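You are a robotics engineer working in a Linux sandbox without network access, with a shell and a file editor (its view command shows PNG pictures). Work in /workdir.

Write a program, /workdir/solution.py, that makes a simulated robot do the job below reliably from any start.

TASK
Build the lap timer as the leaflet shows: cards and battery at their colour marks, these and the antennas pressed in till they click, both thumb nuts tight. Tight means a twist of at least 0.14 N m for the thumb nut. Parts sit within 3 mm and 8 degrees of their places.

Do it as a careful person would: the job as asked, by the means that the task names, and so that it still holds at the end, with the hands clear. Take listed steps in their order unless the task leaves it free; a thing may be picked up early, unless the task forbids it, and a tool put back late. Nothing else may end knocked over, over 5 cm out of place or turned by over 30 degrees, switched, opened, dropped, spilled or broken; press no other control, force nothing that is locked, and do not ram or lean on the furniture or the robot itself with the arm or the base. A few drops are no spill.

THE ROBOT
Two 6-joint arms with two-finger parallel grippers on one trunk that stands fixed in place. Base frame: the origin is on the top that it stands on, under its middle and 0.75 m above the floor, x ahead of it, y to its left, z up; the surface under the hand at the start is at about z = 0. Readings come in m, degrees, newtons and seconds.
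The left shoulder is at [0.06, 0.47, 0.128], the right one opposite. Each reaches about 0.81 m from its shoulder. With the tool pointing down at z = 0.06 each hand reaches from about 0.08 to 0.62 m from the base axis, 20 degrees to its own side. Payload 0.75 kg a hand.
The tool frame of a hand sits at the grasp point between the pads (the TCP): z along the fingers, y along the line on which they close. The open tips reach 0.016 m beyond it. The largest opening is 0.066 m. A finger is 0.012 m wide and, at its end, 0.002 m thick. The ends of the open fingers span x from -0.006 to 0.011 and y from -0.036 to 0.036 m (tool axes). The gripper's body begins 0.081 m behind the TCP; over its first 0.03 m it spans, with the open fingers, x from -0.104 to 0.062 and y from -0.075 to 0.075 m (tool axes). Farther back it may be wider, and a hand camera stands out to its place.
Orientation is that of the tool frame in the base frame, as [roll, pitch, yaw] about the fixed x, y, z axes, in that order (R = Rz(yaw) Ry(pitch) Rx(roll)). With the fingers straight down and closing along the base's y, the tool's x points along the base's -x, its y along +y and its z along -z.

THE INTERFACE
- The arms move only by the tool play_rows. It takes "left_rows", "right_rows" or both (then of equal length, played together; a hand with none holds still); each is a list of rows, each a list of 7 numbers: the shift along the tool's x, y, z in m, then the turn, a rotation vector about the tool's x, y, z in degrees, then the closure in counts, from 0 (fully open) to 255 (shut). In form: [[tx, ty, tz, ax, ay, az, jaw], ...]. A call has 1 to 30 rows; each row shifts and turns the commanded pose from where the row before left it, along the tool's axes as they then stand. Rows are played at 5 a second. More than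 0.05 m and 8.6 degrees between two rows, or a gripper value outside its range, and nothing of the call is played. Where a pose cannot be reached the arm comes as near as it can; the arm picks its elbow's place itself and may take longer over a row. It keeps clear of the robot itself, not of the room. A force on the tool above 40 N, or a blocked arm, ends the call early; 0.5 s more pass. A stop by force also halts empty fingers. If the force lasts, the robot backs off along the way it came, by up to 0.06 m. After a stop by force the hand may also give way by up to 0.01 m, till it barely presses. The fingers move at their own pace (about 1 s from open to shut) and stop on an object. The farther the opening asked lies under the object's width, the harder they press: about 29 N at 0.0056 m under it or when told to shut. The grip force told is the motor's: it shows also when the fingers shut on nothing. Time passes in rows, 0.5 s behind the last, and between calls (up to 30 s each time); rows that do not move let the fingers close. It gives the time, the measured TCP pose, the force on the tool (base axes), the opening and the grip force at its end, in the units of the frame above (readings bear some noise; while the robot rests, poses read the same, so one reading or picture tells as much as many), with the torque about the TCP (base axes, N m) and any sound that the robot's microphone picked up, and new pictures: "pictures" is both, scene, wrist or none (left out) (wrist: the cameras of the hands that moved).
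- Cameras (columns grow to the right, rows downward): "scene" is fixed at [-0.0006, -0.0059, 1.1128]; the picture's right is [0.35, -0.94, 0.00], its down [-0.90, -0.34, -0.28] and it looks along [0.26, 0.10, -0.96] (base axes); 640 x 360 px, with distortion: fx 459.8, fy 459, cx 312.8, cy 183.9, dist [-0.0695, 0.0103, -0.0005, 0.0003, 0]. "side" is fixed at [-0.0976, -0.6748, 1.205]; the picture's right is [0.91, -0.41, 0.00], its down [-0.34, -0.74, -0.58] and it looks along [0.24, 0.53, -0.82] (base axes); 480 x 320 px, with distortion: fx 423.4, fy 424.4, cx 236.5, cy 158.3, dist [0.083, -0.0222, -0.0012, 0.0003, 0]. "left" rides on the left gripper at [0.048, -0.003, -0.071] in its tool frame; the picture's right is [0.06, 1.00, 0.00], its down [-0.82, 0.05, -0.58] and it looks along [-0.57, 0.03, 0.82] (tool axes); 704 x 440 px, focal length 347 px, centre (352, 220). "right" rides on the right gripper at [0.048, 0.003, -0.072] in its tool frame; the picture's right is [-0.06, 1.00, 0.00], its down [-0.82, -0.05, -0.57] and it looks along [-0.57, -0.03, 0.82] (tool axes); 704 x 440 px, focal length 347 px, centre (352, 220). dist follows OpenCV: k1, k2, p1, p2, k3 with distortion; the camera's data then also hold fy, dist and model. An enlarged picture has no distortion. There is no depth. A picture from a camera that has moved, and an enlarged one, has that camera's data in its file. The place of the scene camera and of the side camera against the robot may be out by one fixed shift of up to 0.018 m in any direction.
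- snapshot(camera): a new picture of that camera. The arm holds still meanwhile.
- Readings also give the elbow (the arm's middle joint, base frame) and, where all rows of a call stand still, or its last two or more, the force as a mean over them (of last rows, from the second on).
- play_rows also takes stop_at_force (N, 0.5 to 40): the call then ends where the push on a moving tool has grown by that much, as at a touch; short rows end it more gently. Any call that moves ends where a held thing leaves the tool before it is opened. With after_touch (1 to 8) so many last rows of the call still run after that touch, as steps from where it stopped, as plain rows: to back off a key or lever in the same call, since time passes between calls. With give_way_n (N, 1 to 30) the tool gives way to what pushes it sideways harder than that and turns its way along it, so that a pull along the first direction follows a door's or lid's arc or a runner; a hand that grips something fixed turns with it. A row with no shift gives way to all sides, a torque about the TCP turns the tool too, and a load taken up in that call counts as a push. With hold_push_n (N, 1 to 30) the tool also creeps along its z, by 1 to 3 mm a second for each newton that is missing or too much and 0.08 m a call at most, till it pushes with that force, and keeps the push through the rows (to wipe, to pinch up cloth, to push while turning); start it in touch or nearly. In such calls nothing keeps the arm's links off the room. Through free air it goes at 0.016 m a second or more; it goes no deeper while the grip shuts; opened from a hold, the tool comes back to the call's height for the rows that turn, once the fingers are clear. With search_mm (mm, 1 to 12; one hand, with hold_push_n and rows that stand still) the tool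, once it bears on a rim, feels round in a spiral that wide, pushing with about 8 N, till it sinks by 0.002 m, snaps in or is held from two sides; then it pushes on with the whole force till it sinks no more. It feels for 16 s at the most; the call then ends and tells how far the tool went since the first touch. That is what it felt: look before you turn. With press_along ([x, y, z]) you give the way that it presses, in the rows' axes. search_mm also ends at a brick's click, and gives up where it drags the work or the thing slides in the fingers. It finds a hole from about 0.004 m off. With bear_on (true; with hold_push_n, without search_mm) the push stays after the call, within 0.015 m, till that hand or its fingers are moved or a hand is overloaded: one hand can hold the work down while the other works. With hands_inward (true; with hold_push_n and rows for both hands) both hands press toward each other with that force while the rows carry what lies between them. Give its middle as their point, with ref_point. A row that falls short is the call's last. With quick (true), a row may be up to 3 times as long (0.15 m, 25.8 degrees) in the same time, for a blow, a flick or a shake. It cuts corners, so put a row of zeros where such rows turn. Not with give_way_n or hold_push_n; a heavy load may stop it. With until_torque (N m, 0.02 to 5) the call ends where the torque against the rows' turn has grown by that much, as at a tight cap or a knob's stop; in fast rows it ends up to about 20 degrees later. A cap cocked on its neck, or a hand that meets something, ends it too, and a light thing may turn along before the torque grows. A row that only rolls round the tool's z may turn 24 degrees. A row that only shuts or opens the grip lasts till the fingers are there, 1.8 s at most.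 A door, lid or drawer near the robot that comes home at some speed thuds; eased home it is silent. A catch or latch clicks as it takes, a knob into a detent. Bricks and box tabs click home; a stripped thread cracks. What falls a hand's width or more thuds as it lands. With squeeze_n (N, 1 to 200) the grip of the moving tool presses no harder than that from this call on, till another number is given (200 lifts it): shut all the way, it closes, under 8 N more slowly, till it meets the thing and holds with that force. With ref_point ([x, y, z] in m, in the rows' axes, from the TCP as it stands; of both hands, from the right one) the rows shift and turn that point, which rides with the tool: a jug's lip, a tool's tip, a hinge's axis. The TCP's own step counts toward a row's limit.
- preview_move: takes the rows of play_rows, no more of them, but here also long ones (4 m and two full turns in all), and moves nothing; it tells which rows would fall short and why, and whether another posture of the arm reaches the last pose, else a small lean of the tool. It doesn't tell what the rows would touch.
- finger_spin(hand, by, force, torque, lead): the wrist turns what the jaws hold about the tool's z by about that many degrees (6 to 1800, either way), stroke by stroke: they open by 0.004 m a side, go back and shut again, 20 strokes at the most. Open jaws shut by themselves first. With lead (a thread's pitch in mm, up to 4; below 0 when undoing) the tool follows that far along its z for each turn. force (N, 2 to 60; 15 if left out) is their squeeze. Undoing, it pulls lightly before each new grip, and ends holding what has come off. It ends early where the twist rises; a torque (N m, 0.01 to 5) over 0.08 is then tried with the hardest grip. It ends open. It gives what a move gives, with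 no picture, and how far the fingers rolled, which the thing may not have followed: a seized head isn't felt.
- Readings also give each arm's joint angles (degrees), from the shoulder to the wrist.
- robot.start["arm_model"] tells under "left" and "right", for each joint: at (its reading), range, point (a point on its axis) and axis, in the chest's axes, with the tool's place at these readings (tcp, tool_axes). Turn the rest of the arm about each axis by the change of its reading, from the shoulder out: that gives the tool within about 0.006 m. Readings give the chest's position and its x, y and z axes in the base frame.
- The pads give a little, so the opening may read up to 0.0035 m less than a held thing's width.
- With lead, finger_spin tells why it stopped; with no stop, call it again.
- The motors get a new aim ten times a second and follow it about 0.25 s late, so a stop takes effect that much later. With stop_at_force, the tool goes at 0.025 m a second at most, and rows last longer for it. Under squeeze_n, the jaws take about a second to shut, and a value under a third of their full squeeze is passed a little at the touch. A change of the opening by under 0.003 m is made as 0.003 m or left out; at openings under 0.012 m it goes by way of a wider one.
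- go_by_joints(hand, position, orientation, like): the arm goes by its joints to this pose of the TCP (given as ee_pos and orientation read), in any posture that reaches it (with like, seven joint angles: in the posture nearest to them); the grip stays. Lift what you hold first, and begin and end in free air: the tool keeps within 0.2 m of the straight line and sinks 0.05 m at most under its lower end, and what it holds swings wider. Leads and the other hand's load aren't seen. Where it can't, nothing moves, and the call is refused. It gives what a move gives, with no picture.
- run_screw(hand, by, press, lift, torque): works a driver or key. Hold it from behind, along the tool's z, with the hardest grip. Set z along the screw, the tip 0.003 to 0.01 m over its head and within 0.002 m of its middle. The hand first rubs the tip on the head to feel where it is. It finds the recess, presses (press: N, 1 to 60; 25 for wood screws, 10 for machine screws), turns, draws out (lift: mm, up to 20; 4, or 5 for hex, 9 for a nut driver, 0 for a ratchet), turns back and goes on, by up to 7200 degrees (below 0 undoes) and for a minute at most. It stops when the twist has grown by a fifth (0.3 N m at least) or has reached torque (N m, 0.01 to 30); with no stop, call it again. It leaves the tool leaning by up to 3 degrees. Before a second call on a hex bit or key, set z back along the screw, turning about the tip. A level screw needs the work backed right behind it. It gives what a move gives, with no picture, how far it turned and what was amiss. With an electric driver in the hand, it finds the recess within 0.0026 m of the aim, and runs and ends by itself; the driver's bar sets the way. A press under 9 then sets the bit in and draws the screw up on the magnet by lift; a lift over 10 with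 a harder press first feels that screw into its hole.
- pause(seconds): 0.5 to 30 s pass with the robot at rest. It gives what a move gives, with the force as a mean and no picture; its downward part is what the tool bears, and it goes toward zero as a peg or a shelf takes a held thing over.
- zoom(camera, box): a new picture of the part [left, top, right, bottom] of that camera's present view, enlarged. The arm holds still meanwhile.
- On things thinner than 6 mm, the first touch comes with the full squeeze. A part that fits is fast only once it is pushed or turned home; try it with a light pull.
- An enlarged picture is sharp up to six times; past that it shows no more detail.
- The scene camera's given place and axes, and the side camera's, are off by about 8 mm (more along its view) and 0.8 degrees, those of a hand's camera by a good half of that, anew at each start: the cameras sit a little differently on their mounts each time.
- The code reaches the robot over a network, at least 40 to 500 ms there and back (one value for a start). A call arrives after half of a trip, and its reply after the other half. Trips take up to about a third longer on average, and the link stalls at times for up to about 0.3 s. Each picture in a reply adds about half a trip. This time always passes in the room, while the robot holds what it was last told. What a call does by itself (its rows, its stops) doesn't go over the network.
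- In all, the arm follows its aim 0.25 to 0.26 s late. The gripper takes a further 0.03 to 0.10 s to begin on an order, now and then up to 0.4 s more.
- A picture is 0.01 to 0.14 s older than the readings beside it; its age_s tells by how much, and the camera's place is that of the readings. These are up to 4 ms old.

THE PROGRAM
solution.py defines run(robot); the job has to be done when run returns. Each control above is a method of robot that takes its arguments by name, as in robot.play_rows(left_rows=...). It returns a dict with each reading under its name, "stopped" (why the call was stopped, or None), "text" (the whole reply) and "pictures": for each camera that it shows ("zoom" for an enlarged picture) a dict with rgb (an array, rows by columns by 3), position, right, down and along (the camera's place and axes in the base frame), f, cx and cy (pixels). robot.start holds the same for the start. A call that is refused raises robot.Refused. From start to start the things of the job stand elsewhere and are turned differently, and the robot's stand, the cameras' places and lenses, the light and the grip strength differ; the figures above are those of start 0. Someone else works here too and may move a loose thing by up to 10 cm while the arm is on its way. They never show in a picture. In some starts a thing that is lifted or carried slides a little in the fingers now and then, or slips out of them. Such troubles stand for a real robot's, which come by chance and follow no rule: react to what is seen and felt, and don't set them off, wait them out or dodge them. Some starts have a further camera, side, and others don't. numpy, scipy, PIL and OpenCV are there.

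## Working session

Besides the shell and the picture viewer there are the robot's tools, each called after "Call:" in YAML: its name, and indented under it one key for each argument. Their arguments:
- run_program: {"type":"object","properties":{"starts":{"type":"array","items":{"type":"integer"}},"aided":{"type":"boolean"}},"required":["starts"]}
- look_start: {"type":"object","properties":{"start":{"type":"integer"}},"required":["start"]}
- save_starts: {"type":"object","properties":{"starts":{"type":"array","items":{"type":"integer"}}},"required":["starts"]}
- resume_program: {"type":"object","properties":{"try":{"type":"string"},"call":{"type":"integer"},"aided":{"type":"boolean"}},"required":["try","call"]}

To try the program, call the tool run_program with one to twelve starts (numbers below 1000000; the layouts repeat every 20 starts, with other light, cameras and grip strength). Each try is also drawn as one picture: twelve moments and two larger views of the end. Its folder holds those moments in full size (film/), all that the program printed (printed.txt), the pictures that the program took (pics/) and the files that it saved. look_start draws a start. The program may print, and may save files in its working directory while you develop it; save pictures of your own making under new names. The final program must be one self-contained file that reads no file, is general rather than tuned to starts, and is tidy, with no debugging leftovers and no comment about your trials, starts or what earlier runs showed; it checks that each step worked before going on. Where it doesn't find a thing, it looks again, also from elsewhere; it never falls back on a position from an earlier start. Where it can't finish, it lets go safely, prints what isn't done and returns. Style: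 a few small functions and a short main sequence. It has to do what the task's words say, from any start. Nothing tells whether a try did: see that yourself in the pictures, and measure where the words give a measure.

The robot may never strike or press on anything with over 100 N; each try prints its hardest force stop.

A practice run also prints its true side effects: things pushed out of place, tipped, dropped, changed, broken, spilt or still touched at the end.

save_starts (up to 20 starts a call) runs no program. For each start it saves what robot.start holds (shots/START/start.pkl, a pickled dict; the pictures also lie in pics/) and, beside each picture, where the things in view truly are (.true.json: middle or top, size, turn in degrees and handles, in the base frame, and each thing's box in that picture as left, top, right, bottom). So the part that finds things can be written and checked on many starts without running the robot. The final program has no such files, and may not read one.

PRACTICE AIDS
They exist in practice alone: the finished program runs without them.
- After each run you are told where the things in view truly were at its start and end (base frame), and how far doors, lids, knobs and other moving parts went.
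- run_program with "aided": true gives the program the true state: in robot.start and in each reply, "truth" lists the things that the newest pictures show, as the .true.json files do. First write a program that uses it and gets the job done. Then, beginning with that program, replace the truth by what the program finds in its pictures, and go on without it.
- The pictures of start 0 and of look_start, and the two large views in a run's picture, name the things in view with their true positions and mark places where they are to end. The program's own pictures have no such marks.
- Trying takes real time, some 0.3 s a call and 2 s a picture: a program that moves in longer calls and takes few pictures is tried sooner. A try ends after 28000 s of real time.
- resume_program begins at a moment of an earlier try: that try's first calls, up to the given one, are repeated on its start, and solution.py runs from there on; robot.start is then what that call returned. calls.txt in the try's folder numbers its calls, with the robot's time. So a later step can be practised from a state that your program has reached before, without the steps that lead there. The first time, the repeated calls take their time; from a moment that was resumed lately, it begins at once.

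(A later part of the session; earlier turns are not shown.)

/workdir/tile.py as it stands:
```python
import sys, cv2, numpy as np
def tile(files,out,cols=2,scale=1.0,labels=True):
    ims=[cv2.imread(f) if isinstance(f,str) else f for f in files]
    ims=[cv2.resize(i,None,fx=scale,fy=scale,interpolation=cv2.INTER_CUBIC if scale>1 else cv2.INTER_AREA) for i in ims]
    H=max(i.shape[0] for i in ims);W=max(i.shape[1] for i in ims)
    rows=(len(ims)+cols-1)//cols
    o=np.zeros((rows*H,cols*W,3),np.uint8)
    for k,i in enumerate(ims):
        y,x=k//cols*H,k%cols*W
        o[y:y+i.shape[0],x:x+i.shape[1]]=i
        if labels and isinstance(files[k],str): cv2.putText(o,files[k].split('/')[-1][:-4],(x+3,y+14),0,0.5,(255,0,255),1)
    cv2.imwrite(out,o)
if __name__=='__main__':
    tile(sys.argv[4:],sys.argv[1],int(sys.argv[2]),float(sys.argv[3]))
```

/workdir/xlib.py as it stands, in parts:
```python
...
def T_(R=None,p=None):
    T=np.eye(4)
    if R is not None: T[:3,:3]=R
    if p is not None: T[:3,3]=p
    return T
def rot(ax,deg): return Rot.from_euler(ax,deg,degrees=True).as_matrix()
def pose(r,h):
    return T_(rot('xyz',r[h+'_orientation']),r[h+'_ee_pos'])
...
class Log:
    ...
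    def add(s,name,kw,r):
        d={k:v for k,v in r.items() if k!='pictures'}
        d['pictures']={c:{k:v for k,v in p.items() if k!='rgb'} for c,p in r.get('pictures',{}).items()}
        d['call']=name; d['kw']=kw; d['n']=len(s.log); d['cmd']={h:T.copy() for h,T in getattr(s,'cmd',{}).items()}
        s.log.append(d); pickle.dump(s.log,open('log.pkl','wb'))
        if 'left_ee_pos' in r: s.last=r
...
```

Call:
run_program:
  starts: [0]
  aided: true

```text
start 0: the program crashed; ended at 0 s after 0 calls; force stops 0; side effects: none; picture: runs/003_start0/film.png
truly, at the start (base frame, m): timer base middle [0.346, 0.02, 0.031], turned -90.0 degrees; timer cover middle [0.461, 0.395, 0.02], turned 115.0 degrees; receiver card middle [0.265, 0.308, 0.025], turned -159.0 degrees; receiver card middle [0.238, 0.379, 0.025], turned -159.0 degrees; receiver card middle [0.279, 0.273, 0.026], turned -159.0 degrees; receiver card middle [0.251, 0.344, 0.025], turned -159.0 degrees; timer battery middle [0.203, 0.129, 0.011], turned -56.0 degrees; thumb nut middle [0.401, -0.19, 0.007], turned 154.0 degrees; thumb nut middle [0.124, -0.289, 0.007], turned 78.0 degrees; antenna middle [0.342, -0.206, 0.043], turned 177.0 degrees; antenna middle [0.34, -0.253, 0.043], turned 177.0 degrees; antenna middle [0.337, -0.301, 0.043], turned 177.0 degrees; antenna middle [0.334, -0.349, 0.043], turned 177.0 degrees; antenna holder middle [0.338, -0.277, 0.007], turned -93.0 degrees; card holder middle [0.269, 0.306, 0.007], turned -69.0 degrees; leaflet middle [0.577, 0.006, 0.133], turned -86.0 degrees
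truly, at the end (base frame, m): timer base middle [0.346, 0.02, 0.031], turned -90.0 degrees; timer cover middle [0.461, 0.395, 0.02], turned 115.0 degrees; receiver card middle [0.265, 0.308, 0.025], turned -159.0 degrees; receiver card middle [0.238, 0.379, 0.025], turned -159.0 degrees; receiver card middle [0.279, 0.273, 0.026], turned -159.0 degrees; receiver card middle [0.251, 0.344, 0.025], turned -159.0 degrees; timer battery middle [0.203, 0.129, 0.011], turned -56.0 degrees; thumb nut middle [0.401, -0.19, 0.007], turned 154.0 degrees; thumb nut middle [0.124, -0.289, 0.007], turned 78.0 degrees; antenna middle [0.342, -0.206, 0.043], turned 177.0 degrees; antenna middle [0.34, -0.253, 0.043], turned 177.0 degrees; antenna middle [0.337, -0.301, 0.043], turned 177.0 degrees; antenna middle [0.334, -0.349, 0.043], turned 177.0 degrees; antenna holder middle [0.338, -0.277, 0.007], turned -93.0 degrees; card holder middle [0.269, 0.306, 0.007], turned -69.0 degrees; leaflet middle [0.577, 0.006, 0.133], turned -86.0 degrees
Traceback (most recent call last):
  File "solution.py", line 4, in run
    L=Log(robot)
  File "/workdir/xlib.py", line 23, in __init__
    s.robot=robot; s.log=[]; s.start=robot.start; s.last=robot.start; s.add('start',{},robot.start)
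                                                                      ~~~~~^^^^^^^^^^^^^^^^^^^^^^^^
  File "/workdir/xlib.py", line 28, in add
    d['call']=name; d['kw']=kw; d['n']=len(s.log); d['cmd']={h:T.copy() for h,T in getattr(s,'cmd',{}).items()}
                                                                                   ^^^^^^^^^^^^^^^^^^^^^^^^^
AttributeError: 'function' object has no attribute 'items'
```

```bash
cd /workdir; ls runs; ls runs/003*/pics | grep png | tr '\n' ' '
```

```text
002_start18
003_start0
000_left.png 000_right.png 000_scene.png 000_side.png 
```

```bash
cd /workdir; python3 - <<'E'
s=open('xlib.py').read()
s=s.replace("""s.last=robot.start; s.add('start',{},robot.start)
        s.cmd={h:pose(robot.start,h) for h in('left','right')}; s.jaw={'left':0,'right':0}""","""s.last=robot.start
        s.cmd={h:pose(robot.start,h) for h in('left','right')}; s.jaw={'left':0,'right':0}; s.add('start',{},robot.start)""")
open('xlib.py','w').write(s)
E
```

```text
(no output)
```

Call:
run_program:
  starts: [0]
  aided: true

```text
start 0: the program ran to its end; ended at 126 s after 47 calls; force stops 0; side effects: none; picture: runs/004_start0/film.png
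truly, at the start (base frame, m): timer base middle [0.346, 0.02, 0.031], turned -90.0 degrees; timer cover middle [0.461, 0.395, 0.02], turned 115.0 degrees; receiver card middle [0.265, 0.308, 0.025], turned -159.0 degrees; receiver card middle [0.238, 0.379, 0.025], turned -159.0 degrees; receiver card middle [0.279, 0.273, 0.026], turned -159.0 degrees; receiver card middle [0.251, 0.344, 0.025], turned -159.0 degrees; timer battery middle [0.203, 0.129, 0.011], turned -56.0 degrees; thumb nut middle [0.401, -0.19, 0.007], turned 154.0 degrees; thumb nut middle [0.124, -0.289, 0.007], turned 78.0 degrees; antenna middle [0.342, -0.206, 0.043], turned 177.0 degrees; antenna middle [0.34, -0.253, 0.043], turned 177.0 degrees; antenna middle [0.337, -0.301, 0.043], turned 177.0 degrees; antenna middle [0.334, -0.349, 0.043], turned 177.0 degrees; antenna holder middle [0.338, -0.277, 0.007], turned -93.0 degrees; card holder middle [0.269, 0.306, 0.007], turned -69.0 degrees; leaflet middle [0.577, 0.006, 0.133], turned -86.0 degrees
truly, at the end (base frame, m): timer base middle [0.346, 0.02, 0.031], turned -90.0 degrees; timer cover middle [0.461, 0.395, 0.02], turned 115.0 degrees; receiver card middle [0.265, 0.308, 0.025], turned -159.0 degrees; receiver card middle [0.238, 0.379, 0.025], turned -159.0 degrees; receiver card middle [0.279, 0.273, 0.026], turned -159.0 degrees; receiver card middle [0.251, 0.344, 0.025], turned -159.0 degrees; timer battery middle [0.203, 0.129, 0.011], turned -56.0 degrees; thumb nut middle [0.401, -0.19, 0.007], turned 154.0 degrees; thumb nut middle [0.124, -0.289, 0.007], turned 78.0 degrees; antenna middle [0.342, -0.206, 0.043], turned 177.0 degrees; antenna middle [0.34, -0.253, 0.043], turned 177.0 degrees; antenna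 middle [0.337, -0.301, 0.043], turned 177.0 degrees; antenna middle [0.334, -0.349, 0.043], turned 177.0 degrees; leaflet middle [0.577, 0.006, 0.133], turned -86.0 degrees; card holder middle [0.269, 0.306, 0.007], turned -69.0 degrees; antenna holder middle [0.338, -0.277, 0.007], turned -93.0 degrees
w 0.0661 0.0  []
 31 t82.5  l pos [0.2033 0.1357 0.1141] err mm [ 0.3  6.7 -5.9] rot [ 0.9  0.1 -0.2] F [0.7, 1.1, -3.3] T [-0.11, -0.03, -0.06] w 0.0661 0.0  []
 32 t85.8  l pos [0.3939 0.3885 0.1364] err mm [-6.1 -1.5 -3.6] rot [-0.7  0.2 -1. ] F [-6.1, 1.5, -1.8] T [0.02, 0.08, -0.11] w 0.0661 0.0  []
 33 t87.3  l pos [0.4434 0.3888 0.1021] err mm [ 3.4 -1.2  2.1] rot [-1.1 -0.1 -0.1] F [0.6, 0.6, 2.9] T [-0.03, 0.11, -0.1] w 0.0661 0.2  []
 34 t90.8  l pos [0.457  0.3873 0.1176] err mm [-3.  -2.7 -2.4] rot [-0.6  0.4 -0.2] F [-6.8, 1.1, -1.7] T [-0.09, -0.08, 0.12] w 0.0661 0.1  []
 35 t94.2  l pos [0.4589 0.3873 0.118 ] err mm [-1.1 -2.7 -2. ] rot [-0.7  0.3  0.2] F [-2.9, 0.2, -0.9] T [-0.05, -0.06, 0.11] w 0.0661 0.1  []
 36 t98.7  l pos [0.3036 0.42   0.2472] err mm [ 3.6  0.  -2.8] rot [-0.8  0.1 -1.1] F [4.5, -1.6, 3.1] T [-0.01, -0.08, -0.11] w 0.0661 0.1  []
 37 t101.3  r pos [ 0.3292 -0.2731  0.1429] err mm [-0.8 -3.1  2.9] rot [ 0.4  0.5 -0. ] F [-4.5, -4.4, -1.3] T [-0.02, 0.09, 0.04] w 0.0661 0.2  []
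 38 t103.2  r pos [ 0.3227 -0.2707  0.1109] err mm [ 2.7 -0.7  0.9] rot [-0.1  0.4 -0.1] F [4.8, 4.1, 0.4] T [-0.12, 0.11, -0.01] w 0.0661 0.0  []
 39 t105.1  r pos [ 0.328  -0.2695  0.1399] err mm [-2.   0.5 -0.1] rot [0.5 0.1 0.1] F [-5.3, -2.1, -1.2] T [0.01, -0.1, -0.08] w 0.0661 0.1  []
 40 t107.8  r pos [ 0.1261 -0.2852  0.0996] err mm [ 2.1  3.8 -0.4] rot [ 0.1 -0.4  0. ] F [2.9, 4.1, 0.8] T [-0.13, 0.08, 0.04] w 0.0661 0.1  []
 41 t109.4  r pos [ 0.1249 -0.2859  0.0425] err mm [0.9 3.1 2.5] rot [ 0.7 -0.6  0.3] F [0.5, -0.1, 2.2] T [-0.08, 0.08, -0.06] w 0.0661 0.2  []
 42 t111.7  r pos [ 0.1996 -0.1999  0.14  ] err mm [-0.4  0.1  0. ] rot [-0.1 -0.4  0.2] F [-3.5, -4.5, -1.9] T [0.07, -0.06, -0.1] w 0.0661 0.1  []
 43 t114.4  r pos [0.3314 0.0031 0.13  ] err mm [1.4 3.1 0. ] rot [-0.4 -0.1  0.2] F [-8.3, -12.4, -3.2] T [0.02, -0.12, -0.05] w 0.0661 0.0  []
 44 t117.1  r pos [0.3297 0.0015 0.1194] err mm [ -0.3   1.5 -10.6] rot [-1.1  0.4 -0.3] F [6.3, 11.8, 2.0] T [-0.06, 0.12, -0.06] w 0.0661 0.0  []
 45 t119.8  r pos [0.33   0.0002 0.1186] err mm [  0.    0.2 -11.4] rot [-1.2  0.3 -0.3] F [7.5, 12.6, 0.8] T [-0.05, 0.06, -0.02] w 0.0661 0.0  []
 46 t122.4  r pos [ 0.3328 -0.0013  0.1202] err mm [ 2.8 -1.3 -9.8] rot [-1.2  0.5  0. ] F [6.4, 10.1, 0.8] T [-0.08, 0.09, 0.06] w 0.0661 0.0  []
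 47 t126.1  r pos [0.3277 0.0018 0.1306] err mm [-2.3  1.8  0.6] rot [-0.2 -0.2  0.8] F [-6.9, -11.4, -3.2] T [0.06, -0.09, 0.05] w 0.0661 0.1  []
```

```bash
cd /workdir; ls runs; ls runs/004*/pics | grep png | tr '\n' ' '; cat runs/004*/printed.txt
```

```text
002_start18
003_start0
004_start0
000_left.png 000_right.png 000_scene.png 000_side.png 002_scene.png 003_zoom.png 004_left.png 005_left.png 007_left.png 008_left.png 009_left.png 011_left.png 012_left.png 013_left.png 015_left.png 016_left.png 018_left.png 019_left.png 020_left.png 022_left.png 023_left.png 025_left.png 026_left.png 028_left.png 029_left.png 030_left.png 032_left.png 033_left.png 035_left.png 036_left.png 038_left.png 039_left.png 040_left.png 042_left.png 043_left.png 045_left.png 046_left.png 047_left.png 049_left.png 050_right.png 052_right.png 053_right.png 054_right.png 056_right.png 057_right.png 058_right.png 060_right.png 061_right.png 062_right.png 064_right.png   4 t9.8  l pos [0.3272 0.0419 0.1604] err mm [-2.8  1.9  0.4] rot [ 0.1 -0.1  0.1] F [-5.7, 10.2, -2.7] T [-0.15, 0.02, -0.12] w 0.0661 0.0  []
  5 t11.3  l pos [0.3297 0.0381 0.1266] err mm [-0.3 -1.9  6.6] rot [-0.5 -0.4  0.1] F [1.2, -0.9, 4.3] T [0.08, 0.14, -0.06] w 0.0661 0.0  []
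  6 t12.8  l pos [0.3292 0.0869 0.0954] err mm [-0.8 -3.1 -4.6] rot [0.6 0.3 0.3] F [6.0, -9.0, -0.6] T [0.09, 0.06, 0.06] w 0.0661 0.0  []
  7 t14.4  l pos [0.3305 0.0015 0.1005] err mm [0.5 1.5 0.5] rot [0.2 0.  0.1] F [-5.7, 12.4, -1.0] T [-0.15, 0.0, -0.11] w 0.0661 0.1  []
  8 t16.7  l pos [0.3276 0.0375 0.1125] err mm [-2.4 -2.5 -7.5] rot [0.9 0.4 0.1] F [6.2, -11.2, 1.5] T [-0.05, 0.04, 0.09] w 0.0661 0.1  []
  9 t19.0  l pos [0.3285 0.0381 0.1136] err mm [-1.5 -1.9 -6.4] rot [0.6 0.1 0. ] F [2.7, -5.3, -0.8] T [-0.01, 0.03, 0.11] w 0.0661 0.0  []
 10 t21.2  l pos [0.3286 0.0383 0.1139] err mm [-1.4 -1.7 -6.1] rot [0.6 0.1 0.1] F [1.6, -3.8, -0.7] T [-0.05, 0.06, 0.11] w 0.0661 0.1  []
 11 t23.5  l pos [0.3285 0.0392 0.114 ] err mm [-1.5 -0.8 -6. ] rot [0.8 0.2 0.2] F [-0.8, 0.3, -2.4] T [-0.08, -0.02, 0.1] w 0.0661 0.1  []
 12 t27.0  l pos [0.3285 0.0396 0.1142] err mm [-1.5 -0.4 -5.8] rot [ 0.8  0.2 -0.8] F [3.1, -4.3, 0.3] T [-0.06, 0.06, -0.07] w 0.0661 0.1  []
 13 t30.5  l pos [0.3289 0.0397 0.115 ] err mm [-1.1 -0.3 -5. ] rot [ 0.8  0.3 -0.7] F [-0.7, 0.2, -1.0] T [-0.12, 0.0, -0.07] w 0.0661 0.0  []
 14 t32.7  l pos [0.3293 0.0389 0.1135] err mm [-0.7 -1.1 -6.5] rot [ 0.4  0.1 -0.6] F [6.1, -10.1, 0.8] T [0.06, 0.12, -0.07] w 0.0661 0.0  []
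 15 t35.0  l pos [0.3296 0.0393 0.1138] err mm [-0.4 -0.7 -6.2] rot [ 0.5  0.1 -0.4] F [3.4, -5.3, -0.4] T [-0.05, 0.02, -0.1] w 0.0661 0.0  []
 16 t38.5  l pos [0.3274 0.0401 0.1208] err mm [-2.6  0.1  0.8] rot [ 0.5 -0.3  0.2] F [-9.8, 11.7, -2.9] T [-0.01, -0.14, 0.08] w 0.0661 0.1  []
 17 t40.9  l pos [0.3106 0.041  0.1141] err mm [ 0.6  1.  -5.9] rot [0.7 0.2 0.1] F [3.5, -9.3, -0.7] T [0.1, 0.08, -0.03] w 0.0661 0.1  []
 18 t44.4  l pos [0.3263 0.0426 0.1202] err mm [-3.7  2.6  0.2] rot [ 0.3 -0.  -0.2] F [-6.2, 6.6, -0.6] T [-0.03, -0.07, 0.1] w 0.0661 0.1  []
 19 t46.3  l pos [ 0.3312 -0.0561  0.1208] err mm [1.2 3.9 0.8] rot [ 0.9 -0.2 -0.1] F [-5.4, 8.7, -1.9] T [0.08, -0.06, -0.14] w 0.0661 0.1  []
 20 t49.8  l pos [0.3275 0.0416 0.1209] err mm [-2.5  1.6  0.9] rot [ 0.3 -0.4 -0.7] F [-7.5, 9.6, -2.3] T [-0.06, -0.13, -0.09] w 0.0661 0.0  []
 21 t52.6  l pos [0.2656 0.2981 0.1183] err mm [ 0.6 -1.9 -1.7] rot [-0.3 -0.3 -0.3] F [4.2, -4.6, 1.2] T [0.11, 0.08, 0.02] w 0.0661 0.1  []
 22 t54.1  l pos [0.2778 0.2733 0.0729] err mm [-1.2  0.3  2.9] rot [-0.6 -0.6 -0.2] F [-0.2, 0.9, 1.6] T [0.12, 0.05, -0.12] w 0.0661 0.0  []
 23 t57.6  l pos [0.2663 0.3056 0.0869] err mm [ 1.3 -2.4  1.9] rot [-0.8 -0.1 -0.5] F [3.8, -4.3, 0.3] T [0.05, -0.08, 0.08] w 0.0661 0.0  []
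 24 t61.0  l pos [0.2637 0.3097 0.0853] err mm [-1.3  1.7  0.3] rot [-0.4  0.1 -0.4] F [-4.7, 3.9, -2.0] T [0.02, -0.08, -0.15] w 0.0661 0.1  []
 25 t64.5  l pos [0.2638 0.3082 0.0856] err mm [-1.2  0.2  0.6] rot [-0.5 -0.2 -0.5] F [-3.7, 3.1, -0.9] T [-0.13, -0.01, -0.07] w 0.0661 0.1  []
 26 t68.0  l pos [0.2656 0.3066 0.1193] err mm [ 0.6 -1.4 -0.7] rot [-0.4 -0.  -0.2] F [2.9, -2.5, -0.7] T [-0.03, 0.07, 0.14] w 0.0661 0.1  []
 27 t70.4  l pos [0.2053 0.1356 0.0985] err mm [ 2.3  6.6 -1.5] rot [ 0.1 -0.3 -0.1] F [-1.7, 6.0, -0.7] T [0.1, 0.06, -0.08] w 0.0661 0.1  []
 28 t71.9  l pos [0.2084 0.1279 0.0547] err mm [ 5.4 -1.1  4.7] rot [-0.9 -0.7 -0.1] F [1.1, -0.9, 3.8] T [0.07, 0.06, -0.02] w 0.0661 0.1  []
 29 t75.4  l pos [0.2025 0.128  0.0579] err mm [-0.5 -1.  -2.1] rot [ 0.6 -0.3  0.1] F [1.3, -6.7, -1.7] T [0.09, 0.0, 0.09] w 0.0661 0.0  []
 30 t78.9  l pos [0.2016 0.1321 0.0611] err mm [-1.4  3.1  1.1] rot [ 0.2 -0.5  0.1] F [-3.8, 5.9, -0.5] T [-0.05, -0.09, 0.09] w 0.0661 0.0  []
 31 t82.5  l pos [0.2033 0.1357 0.1141] err mm [ 0.3  6.7 -5.9] rot [ 0.9  0.1 -0.2] F [0.7, 1.1, -3.3] T [-0.11, -0.03, -0.06] w 0.0661 0.0  []
 32 t85.8  l pos [0.3939 0.3885 0.1364] err mm [-6.1 -1.5 -3.6] rot [-0.7  0.2 -1. ] F [-6.1, 1.5, -1.8] T [0.02, 0.08, -0.11] w 0.0661 0.0  []
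 33 t87.3  l pos [0.4434 0.3888 0.1021] err mm [ 3.4 -1.2  2.1] rot [-1.1 -0.1 -0.1] F [0.6, 0.6, 2.9] T [-0.03, 0.11, -0.1] w 0.0661 0.2  []
 34 t90.8  l pos [0.457  0.3873 0.1176] err mm [-3.  -2.7 -2.4] rot [-0.6  0.4 -0.2] F [-6.8, 1.1, -1.7] T [-0.09, -0.08, 0.12] w 0.0661 0.1  []
 35 t94.2  l pos [0.4589 0.3873 0.118 ] err mm [-1.1 -2.7 -2. ] rot [-0.7  0.3  0.2] F [-2.9, 0.2, -0.9] T [-0.05, -0.06, 0.11] w 0.0661 0.1  []
 36 t98.7  l pos [0.3036 0.42   0.2472] err mm [ 3.6  0.  -2.8] rot [-0.8  0.1 -1.1] F [4.5, -1.6, 3.1] T [-0.01, -0.08, -0.11] w 0.0661 0.1  []
 37 t101.3  r pos [ 0.3292 -0.2731  0.1429] err mm [-0.8 -3.1  2.9] rot [ 0.4  0.5 -0. ] F [-4.5, -4.4, -1.3] T [-0.02, 0.09, 0.04] w 0.0661 0.2  []
 38 t103.2  r pos [ 0.3227 -0.2707  0.1109] err mm [ 2.7 -0.7  0.9] rot [-0.1  0.4 -0.1] F [4.8, 4.1, 0.4] T [-0.12, 0.11, -0.01] w 0.0661 0.0  []
 39 t105.1  r pos [ 0.328  -0.2695  0.1399] err mm [-2.   0.5 -0.1] rot [0.5 0.1 0.1] F [-5.3, -2.1, -1.2] T [0.01, -0.1, -0.08] w 0.0661 0.1  []
 40 t107.8  r pos [ 0.1261 -0.2852  0.0996] err mm [ 2.1  3.8 -0.4] rot [ 0.1 -0.4  0. ] F [2.9, 4.1, 0.8] T [-0.13, 0.08, 0.04] w 0.0661 0.1  []
 41 t109.4  r pos [ 0.1249 -0.2859  0.0425] err mm [0.9 3.1 2.5] rot [ 0.7 -0.6  0.3] F [0.5, -0.1, 2.2] T [-0.08, 0.08, -0.06] w 0.0661 0.2  []
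 42 t111.7  r pos [ 0.1996 -0.1999  0.14  ] err mm [-0.4  0.1  0. ] rot [-0.1 -0.4  0.2] F [-3.5, -4.5, -1.9] T [0.07, -0.06, -0.1] w 0.0661 0.1  []
 43 t114.4  r pos [0.3314 0.0031 0.13  ] err mm [1.4 3.1 0. ] rot [-0.4 -0.1  0.2] F [-8.3, -12.4, -3.2] T [0.02, -0.12, -0.05] w 0.0661 0.0  []
 44 t117.1  r pos [0.3297 0.0015 0.1194] err mm [ -0.3   1.5 -10.6] rot [-1.1  0.4 -0.3] F [6.3, 11.8, 2.0] T [-0.06, 0.12, -0.06] w 0.0661 0.0  []
 45 t119.8  r pos [0.33   0.0002 0.1186] err mm [  0.    0.2 -11.4] rot [-1.2  0.3 -0.3] F [7.5, 12.6, 0.8] T [-0.05, 0.06, -0.02] w 0.0661 0.0  []
 46 t122.4  r pos [ 0.3328 -0.0013  0.1202] err mm [ 2.8 -1.3 -9.8] rot [-1.2  0.5  0. ] F [6.4, 10.1, 0.8] T [-0.08, 0.09, 0.06] w 0.0661 0.0  []
 47 t126.1  r pos [0.3277 0.0018 0.1306] err mm [-2.3  1.8  0.6] rot [-0.2 -0.2  0.8] F [-6.9, -11.4, -3.2] T [0.06, -0.09, 0.05] w 0.0661 0.1  []
```

```bash
cd /workdir; P=runs/004_start0/pics; cat runs/004_start0/calls.txt | head -8; python3 tile.py v/a.png 3 0.9 $P/{005,007,011,013,019,023}_left.png;  python3 tile.py v/b.png 3 0.9 $P/{029,030,032,033,036,038,039,043,045}_left.png; python3 tile.py v/c.png 3 0.9 $P/{046,047}_left.png $P/{050,052,054,056}_right.png
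```

```text
1 2.8 s play_rows
2 5.6 s play_rows
3 5.8 s zoom
4 9.8 s play_rows
5 11.3 s play_rows
6 12.8 s play_rows
7 14.4 s play_rows
8 16.7 s play_rows
```

View /workdir/v/a.png

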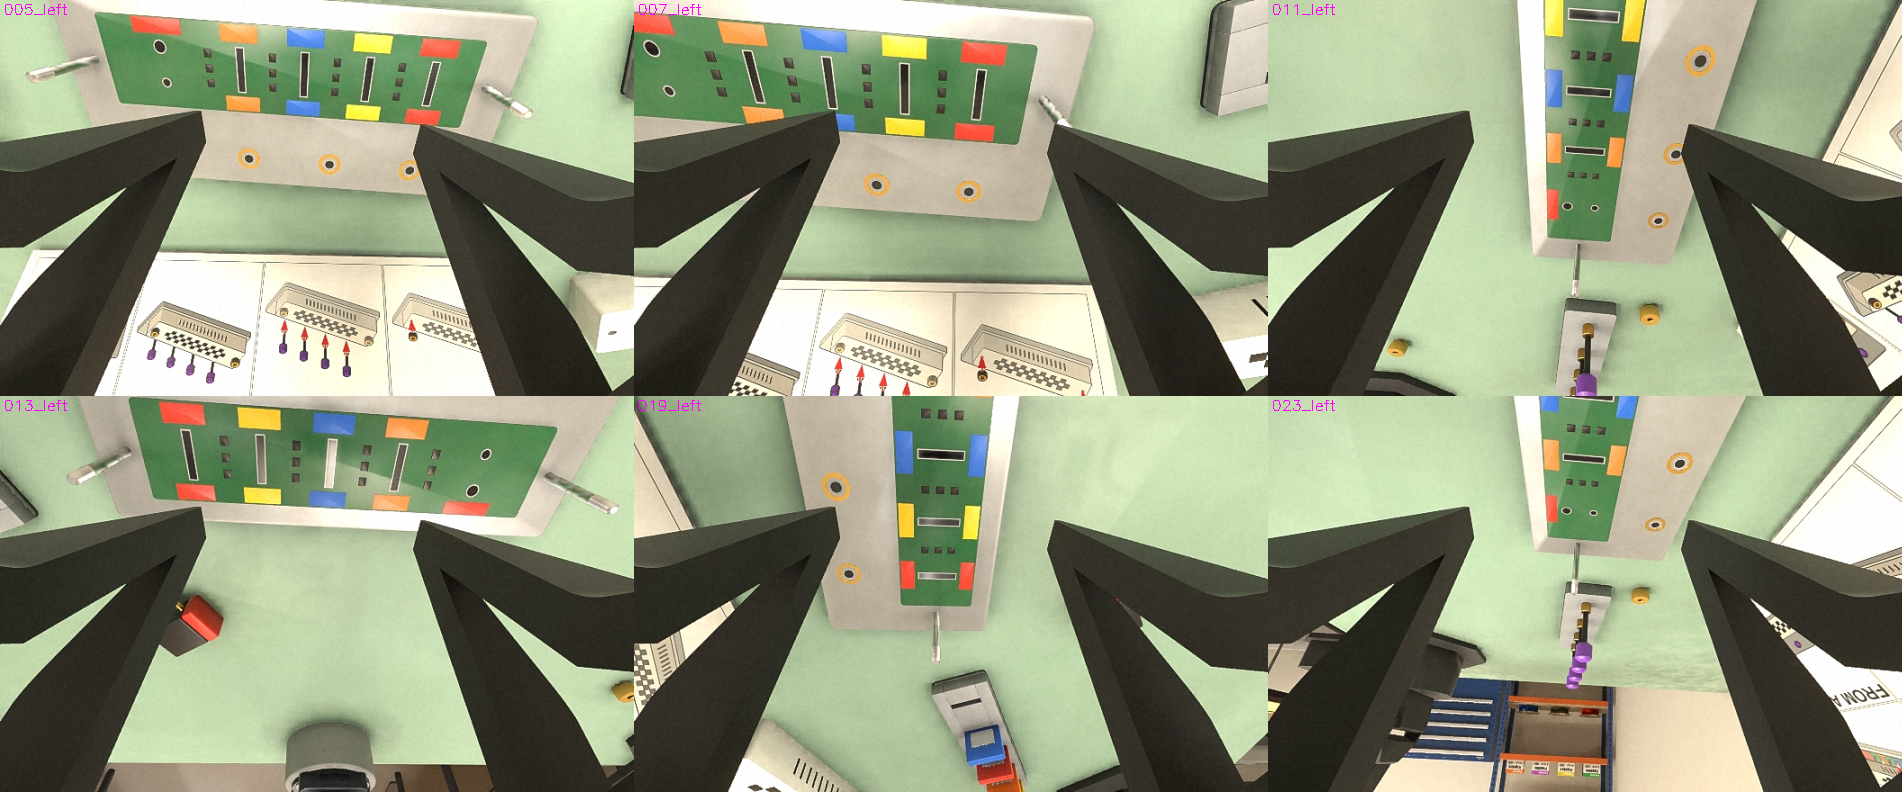

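View /workdir/v/b.png

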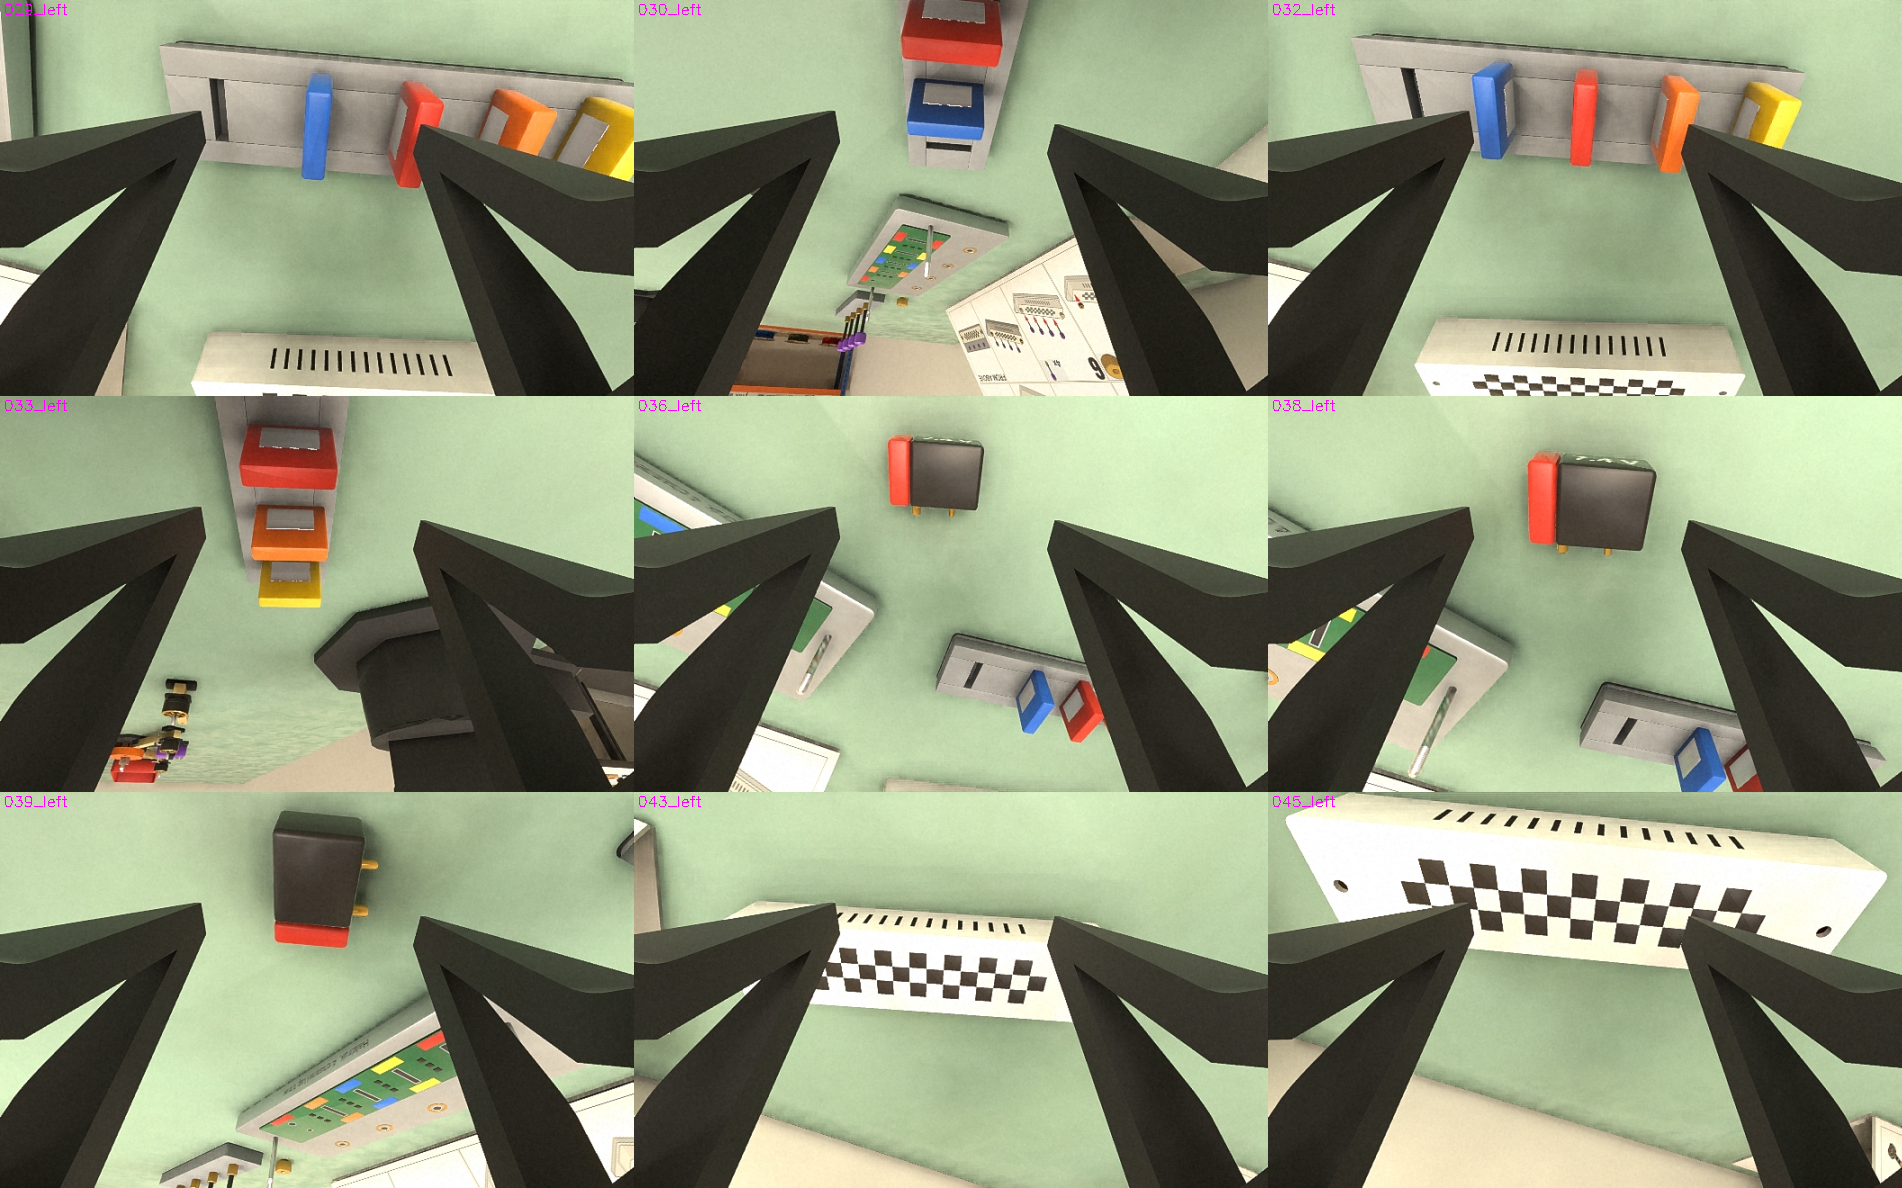

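View /workdir/v/c.png

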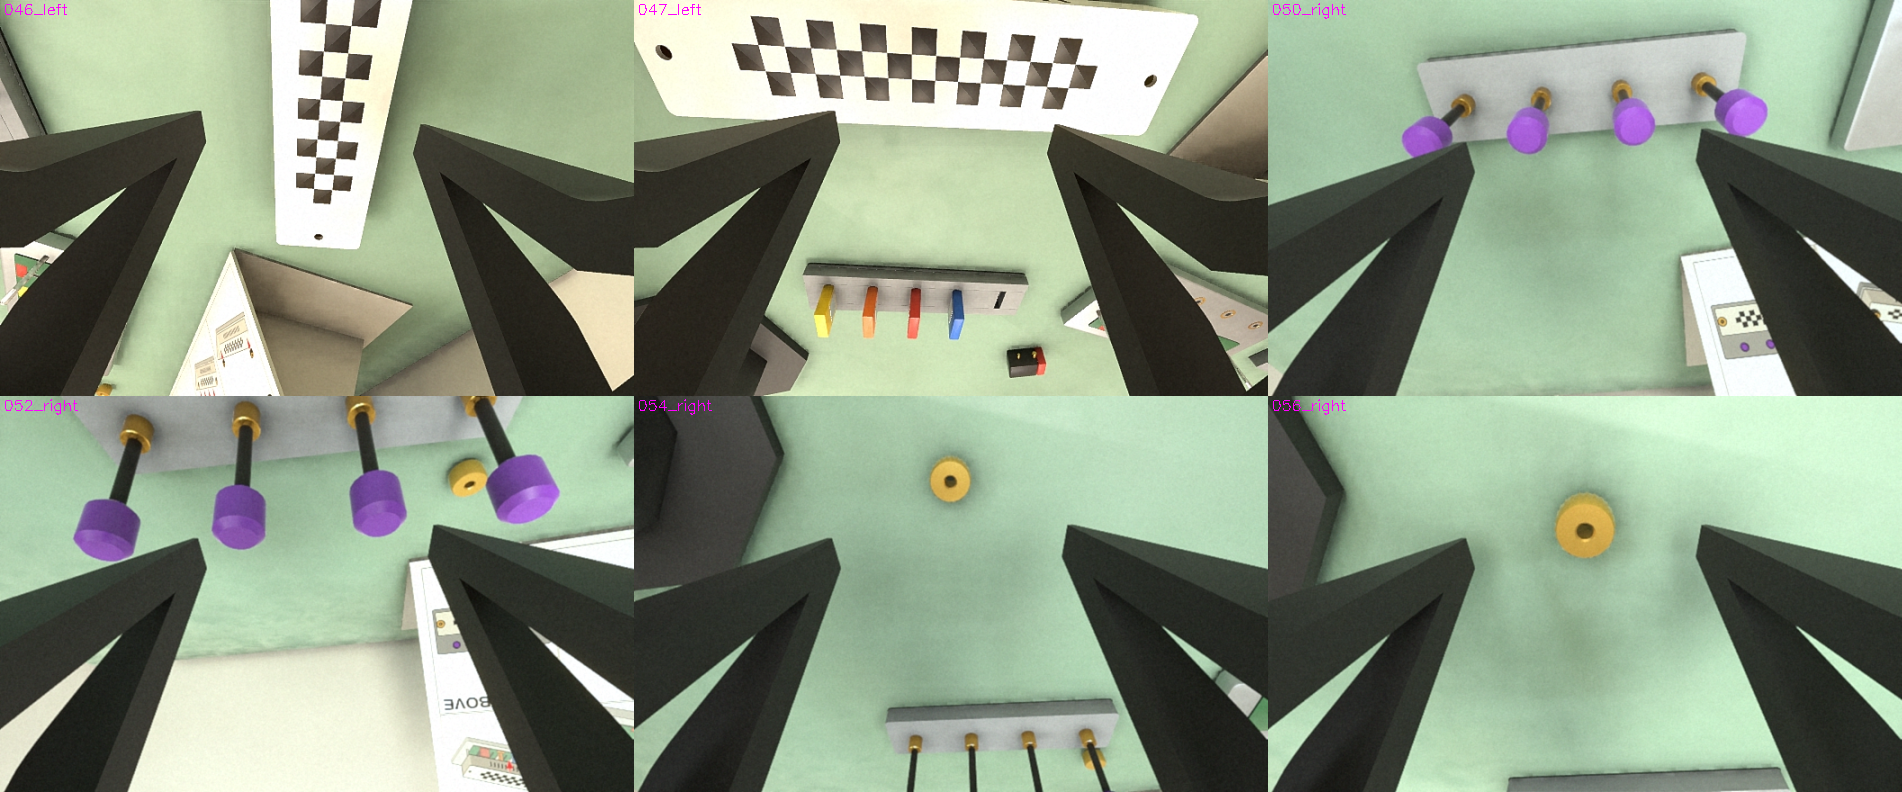

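```bash
cd /workdir; cat >> xlib.py <<'E'

def load_run(d):
    import glob, json, cv2
    d=glob.glob(f'/workdir/runs/{d}*')[0]
    log=pickle.load(open(d+'/log.pkl','rb'))
    files=sorted(glob.glob(d+'/pics/*.png'))
    used=set()
    metas={f:json.load(open(f[:-4]+'.json')) for f in files}
    for e in log:
        for c,p in e['pictures'].items():
            for f in files:
                m=metas[f]
                if f not in used and f.endswith(f'_{c}.png') and np.allclose(m['position'],p['position']) and m['age_s']==p['age_s'] and m['f']==p['f']:
                    p['file']=f; used.add(f); p['rgb']=cv2.imread(f)[:,:,::-1].copy(); break
    return log
def camT(p): 
    R=np.array([p['right'],p['down'],p['along']]).T
    U,_,V=np.linalg.svd(R)
    return T_(U@V,p['position'])
def proj(p,T,X):
    Y=(np.asarray(X,float)-T[:3,3])@T[:3,:3]
    return Y[...,:2]/Y[...,2:]*p['f']+[p['cx'],p['cy']]
def tr(T,X): return np.asarray(X,float)@T[:3,:3].T+T[:3,3]
inv=np.linalg.inv
def vec2T(v): return T_(Rot.from_rotvec(v[3:]).as_matrix(),v[:3])
def T2vec(T): return np.r_[T[:3,3],Rot.from_matrix(T[:3,:3]).as_rotvec()]
E
cat > a1.py <<'E'
from xlib import *
import cv2
log=load_run('004')
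B=T_(rot('z',-90),[0.346,0.02,0])
p=log[3]['pictures']['zoom']
s=6000
xs=np.arange(-0.15,0.15,1/s); ys=np.arange(0.075,-0.075,-1/s)
G=np.stack([*np.meshgrid(xs,ys),np.full((len(ys),len(xs)),0.012)],-1)
uv=proj(p,camT(p),tr(B,G)).astype(np.float32)
im=cv2.remap(p['rgb'][:,:,::-1],uv[...,0],uv[...,1],cv2.INTER_CUBIC)
for x in range(-140,150,20):
    u=int((x/1000+0.15)*s); cv2.line(im,(u,0),(u,15),(0,0,0)); cv2.putText(im,str(x),(u+2,30),0,0.5,(0,0,0))
for y in range(-60,70,20):
    v=int((0.075-y/1000)*s); cv2.line(im,(0,v),(15,v),(0,0,0)); cv2.putText(im,str(y),(20,v),0,0.5,(0,0,0))
cv2.imwrite('v/a.png',im)
for e in log[4:7]:
    print(inv(pose(e,'left'))@camT(e['pictures']['left']))
print(inv(pose(log[-1],'right'))@camT(log[-1]['pictures']['right']))
E
python3 a1.py
```

```text
[[ 0.0598 -0.8176 -0.5727  0.0482]
 [ 0.9982  0.0494  0.0337 -0.0037]
 [ 0.0007 -0.5737  0.8191 -0.0713]
 [ 0.      0.      0.      1.    ]]
[[ 0.0596 -0.8172 -0.5732  0.0483]
 [ 0.9982  0.0488  0.0342 -0.004 ]
 [ 0.0001 -0.5743  0.8187 -0.0709]
 [ 0.      0.      0.      1.    ]]
[[ 0.0592 -0.8168 -0.5739  0.0481]
 [ 0.9982  0.0491  0.0332 -0.0037]
 [ 0.001  -0.5749  0.8182 -0.071 ]
 [ 0.      0.      0.      1.    ]]
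[[-0.0609 -0.8167 -0.5738  0.0483]
 [ 0.9981 -0.0497 -0.0352  0.0034]
 [ 0.0003 -0.5749  0.8183 -0.0711]
 [ 0.      0.      0.      1.    ]]
```

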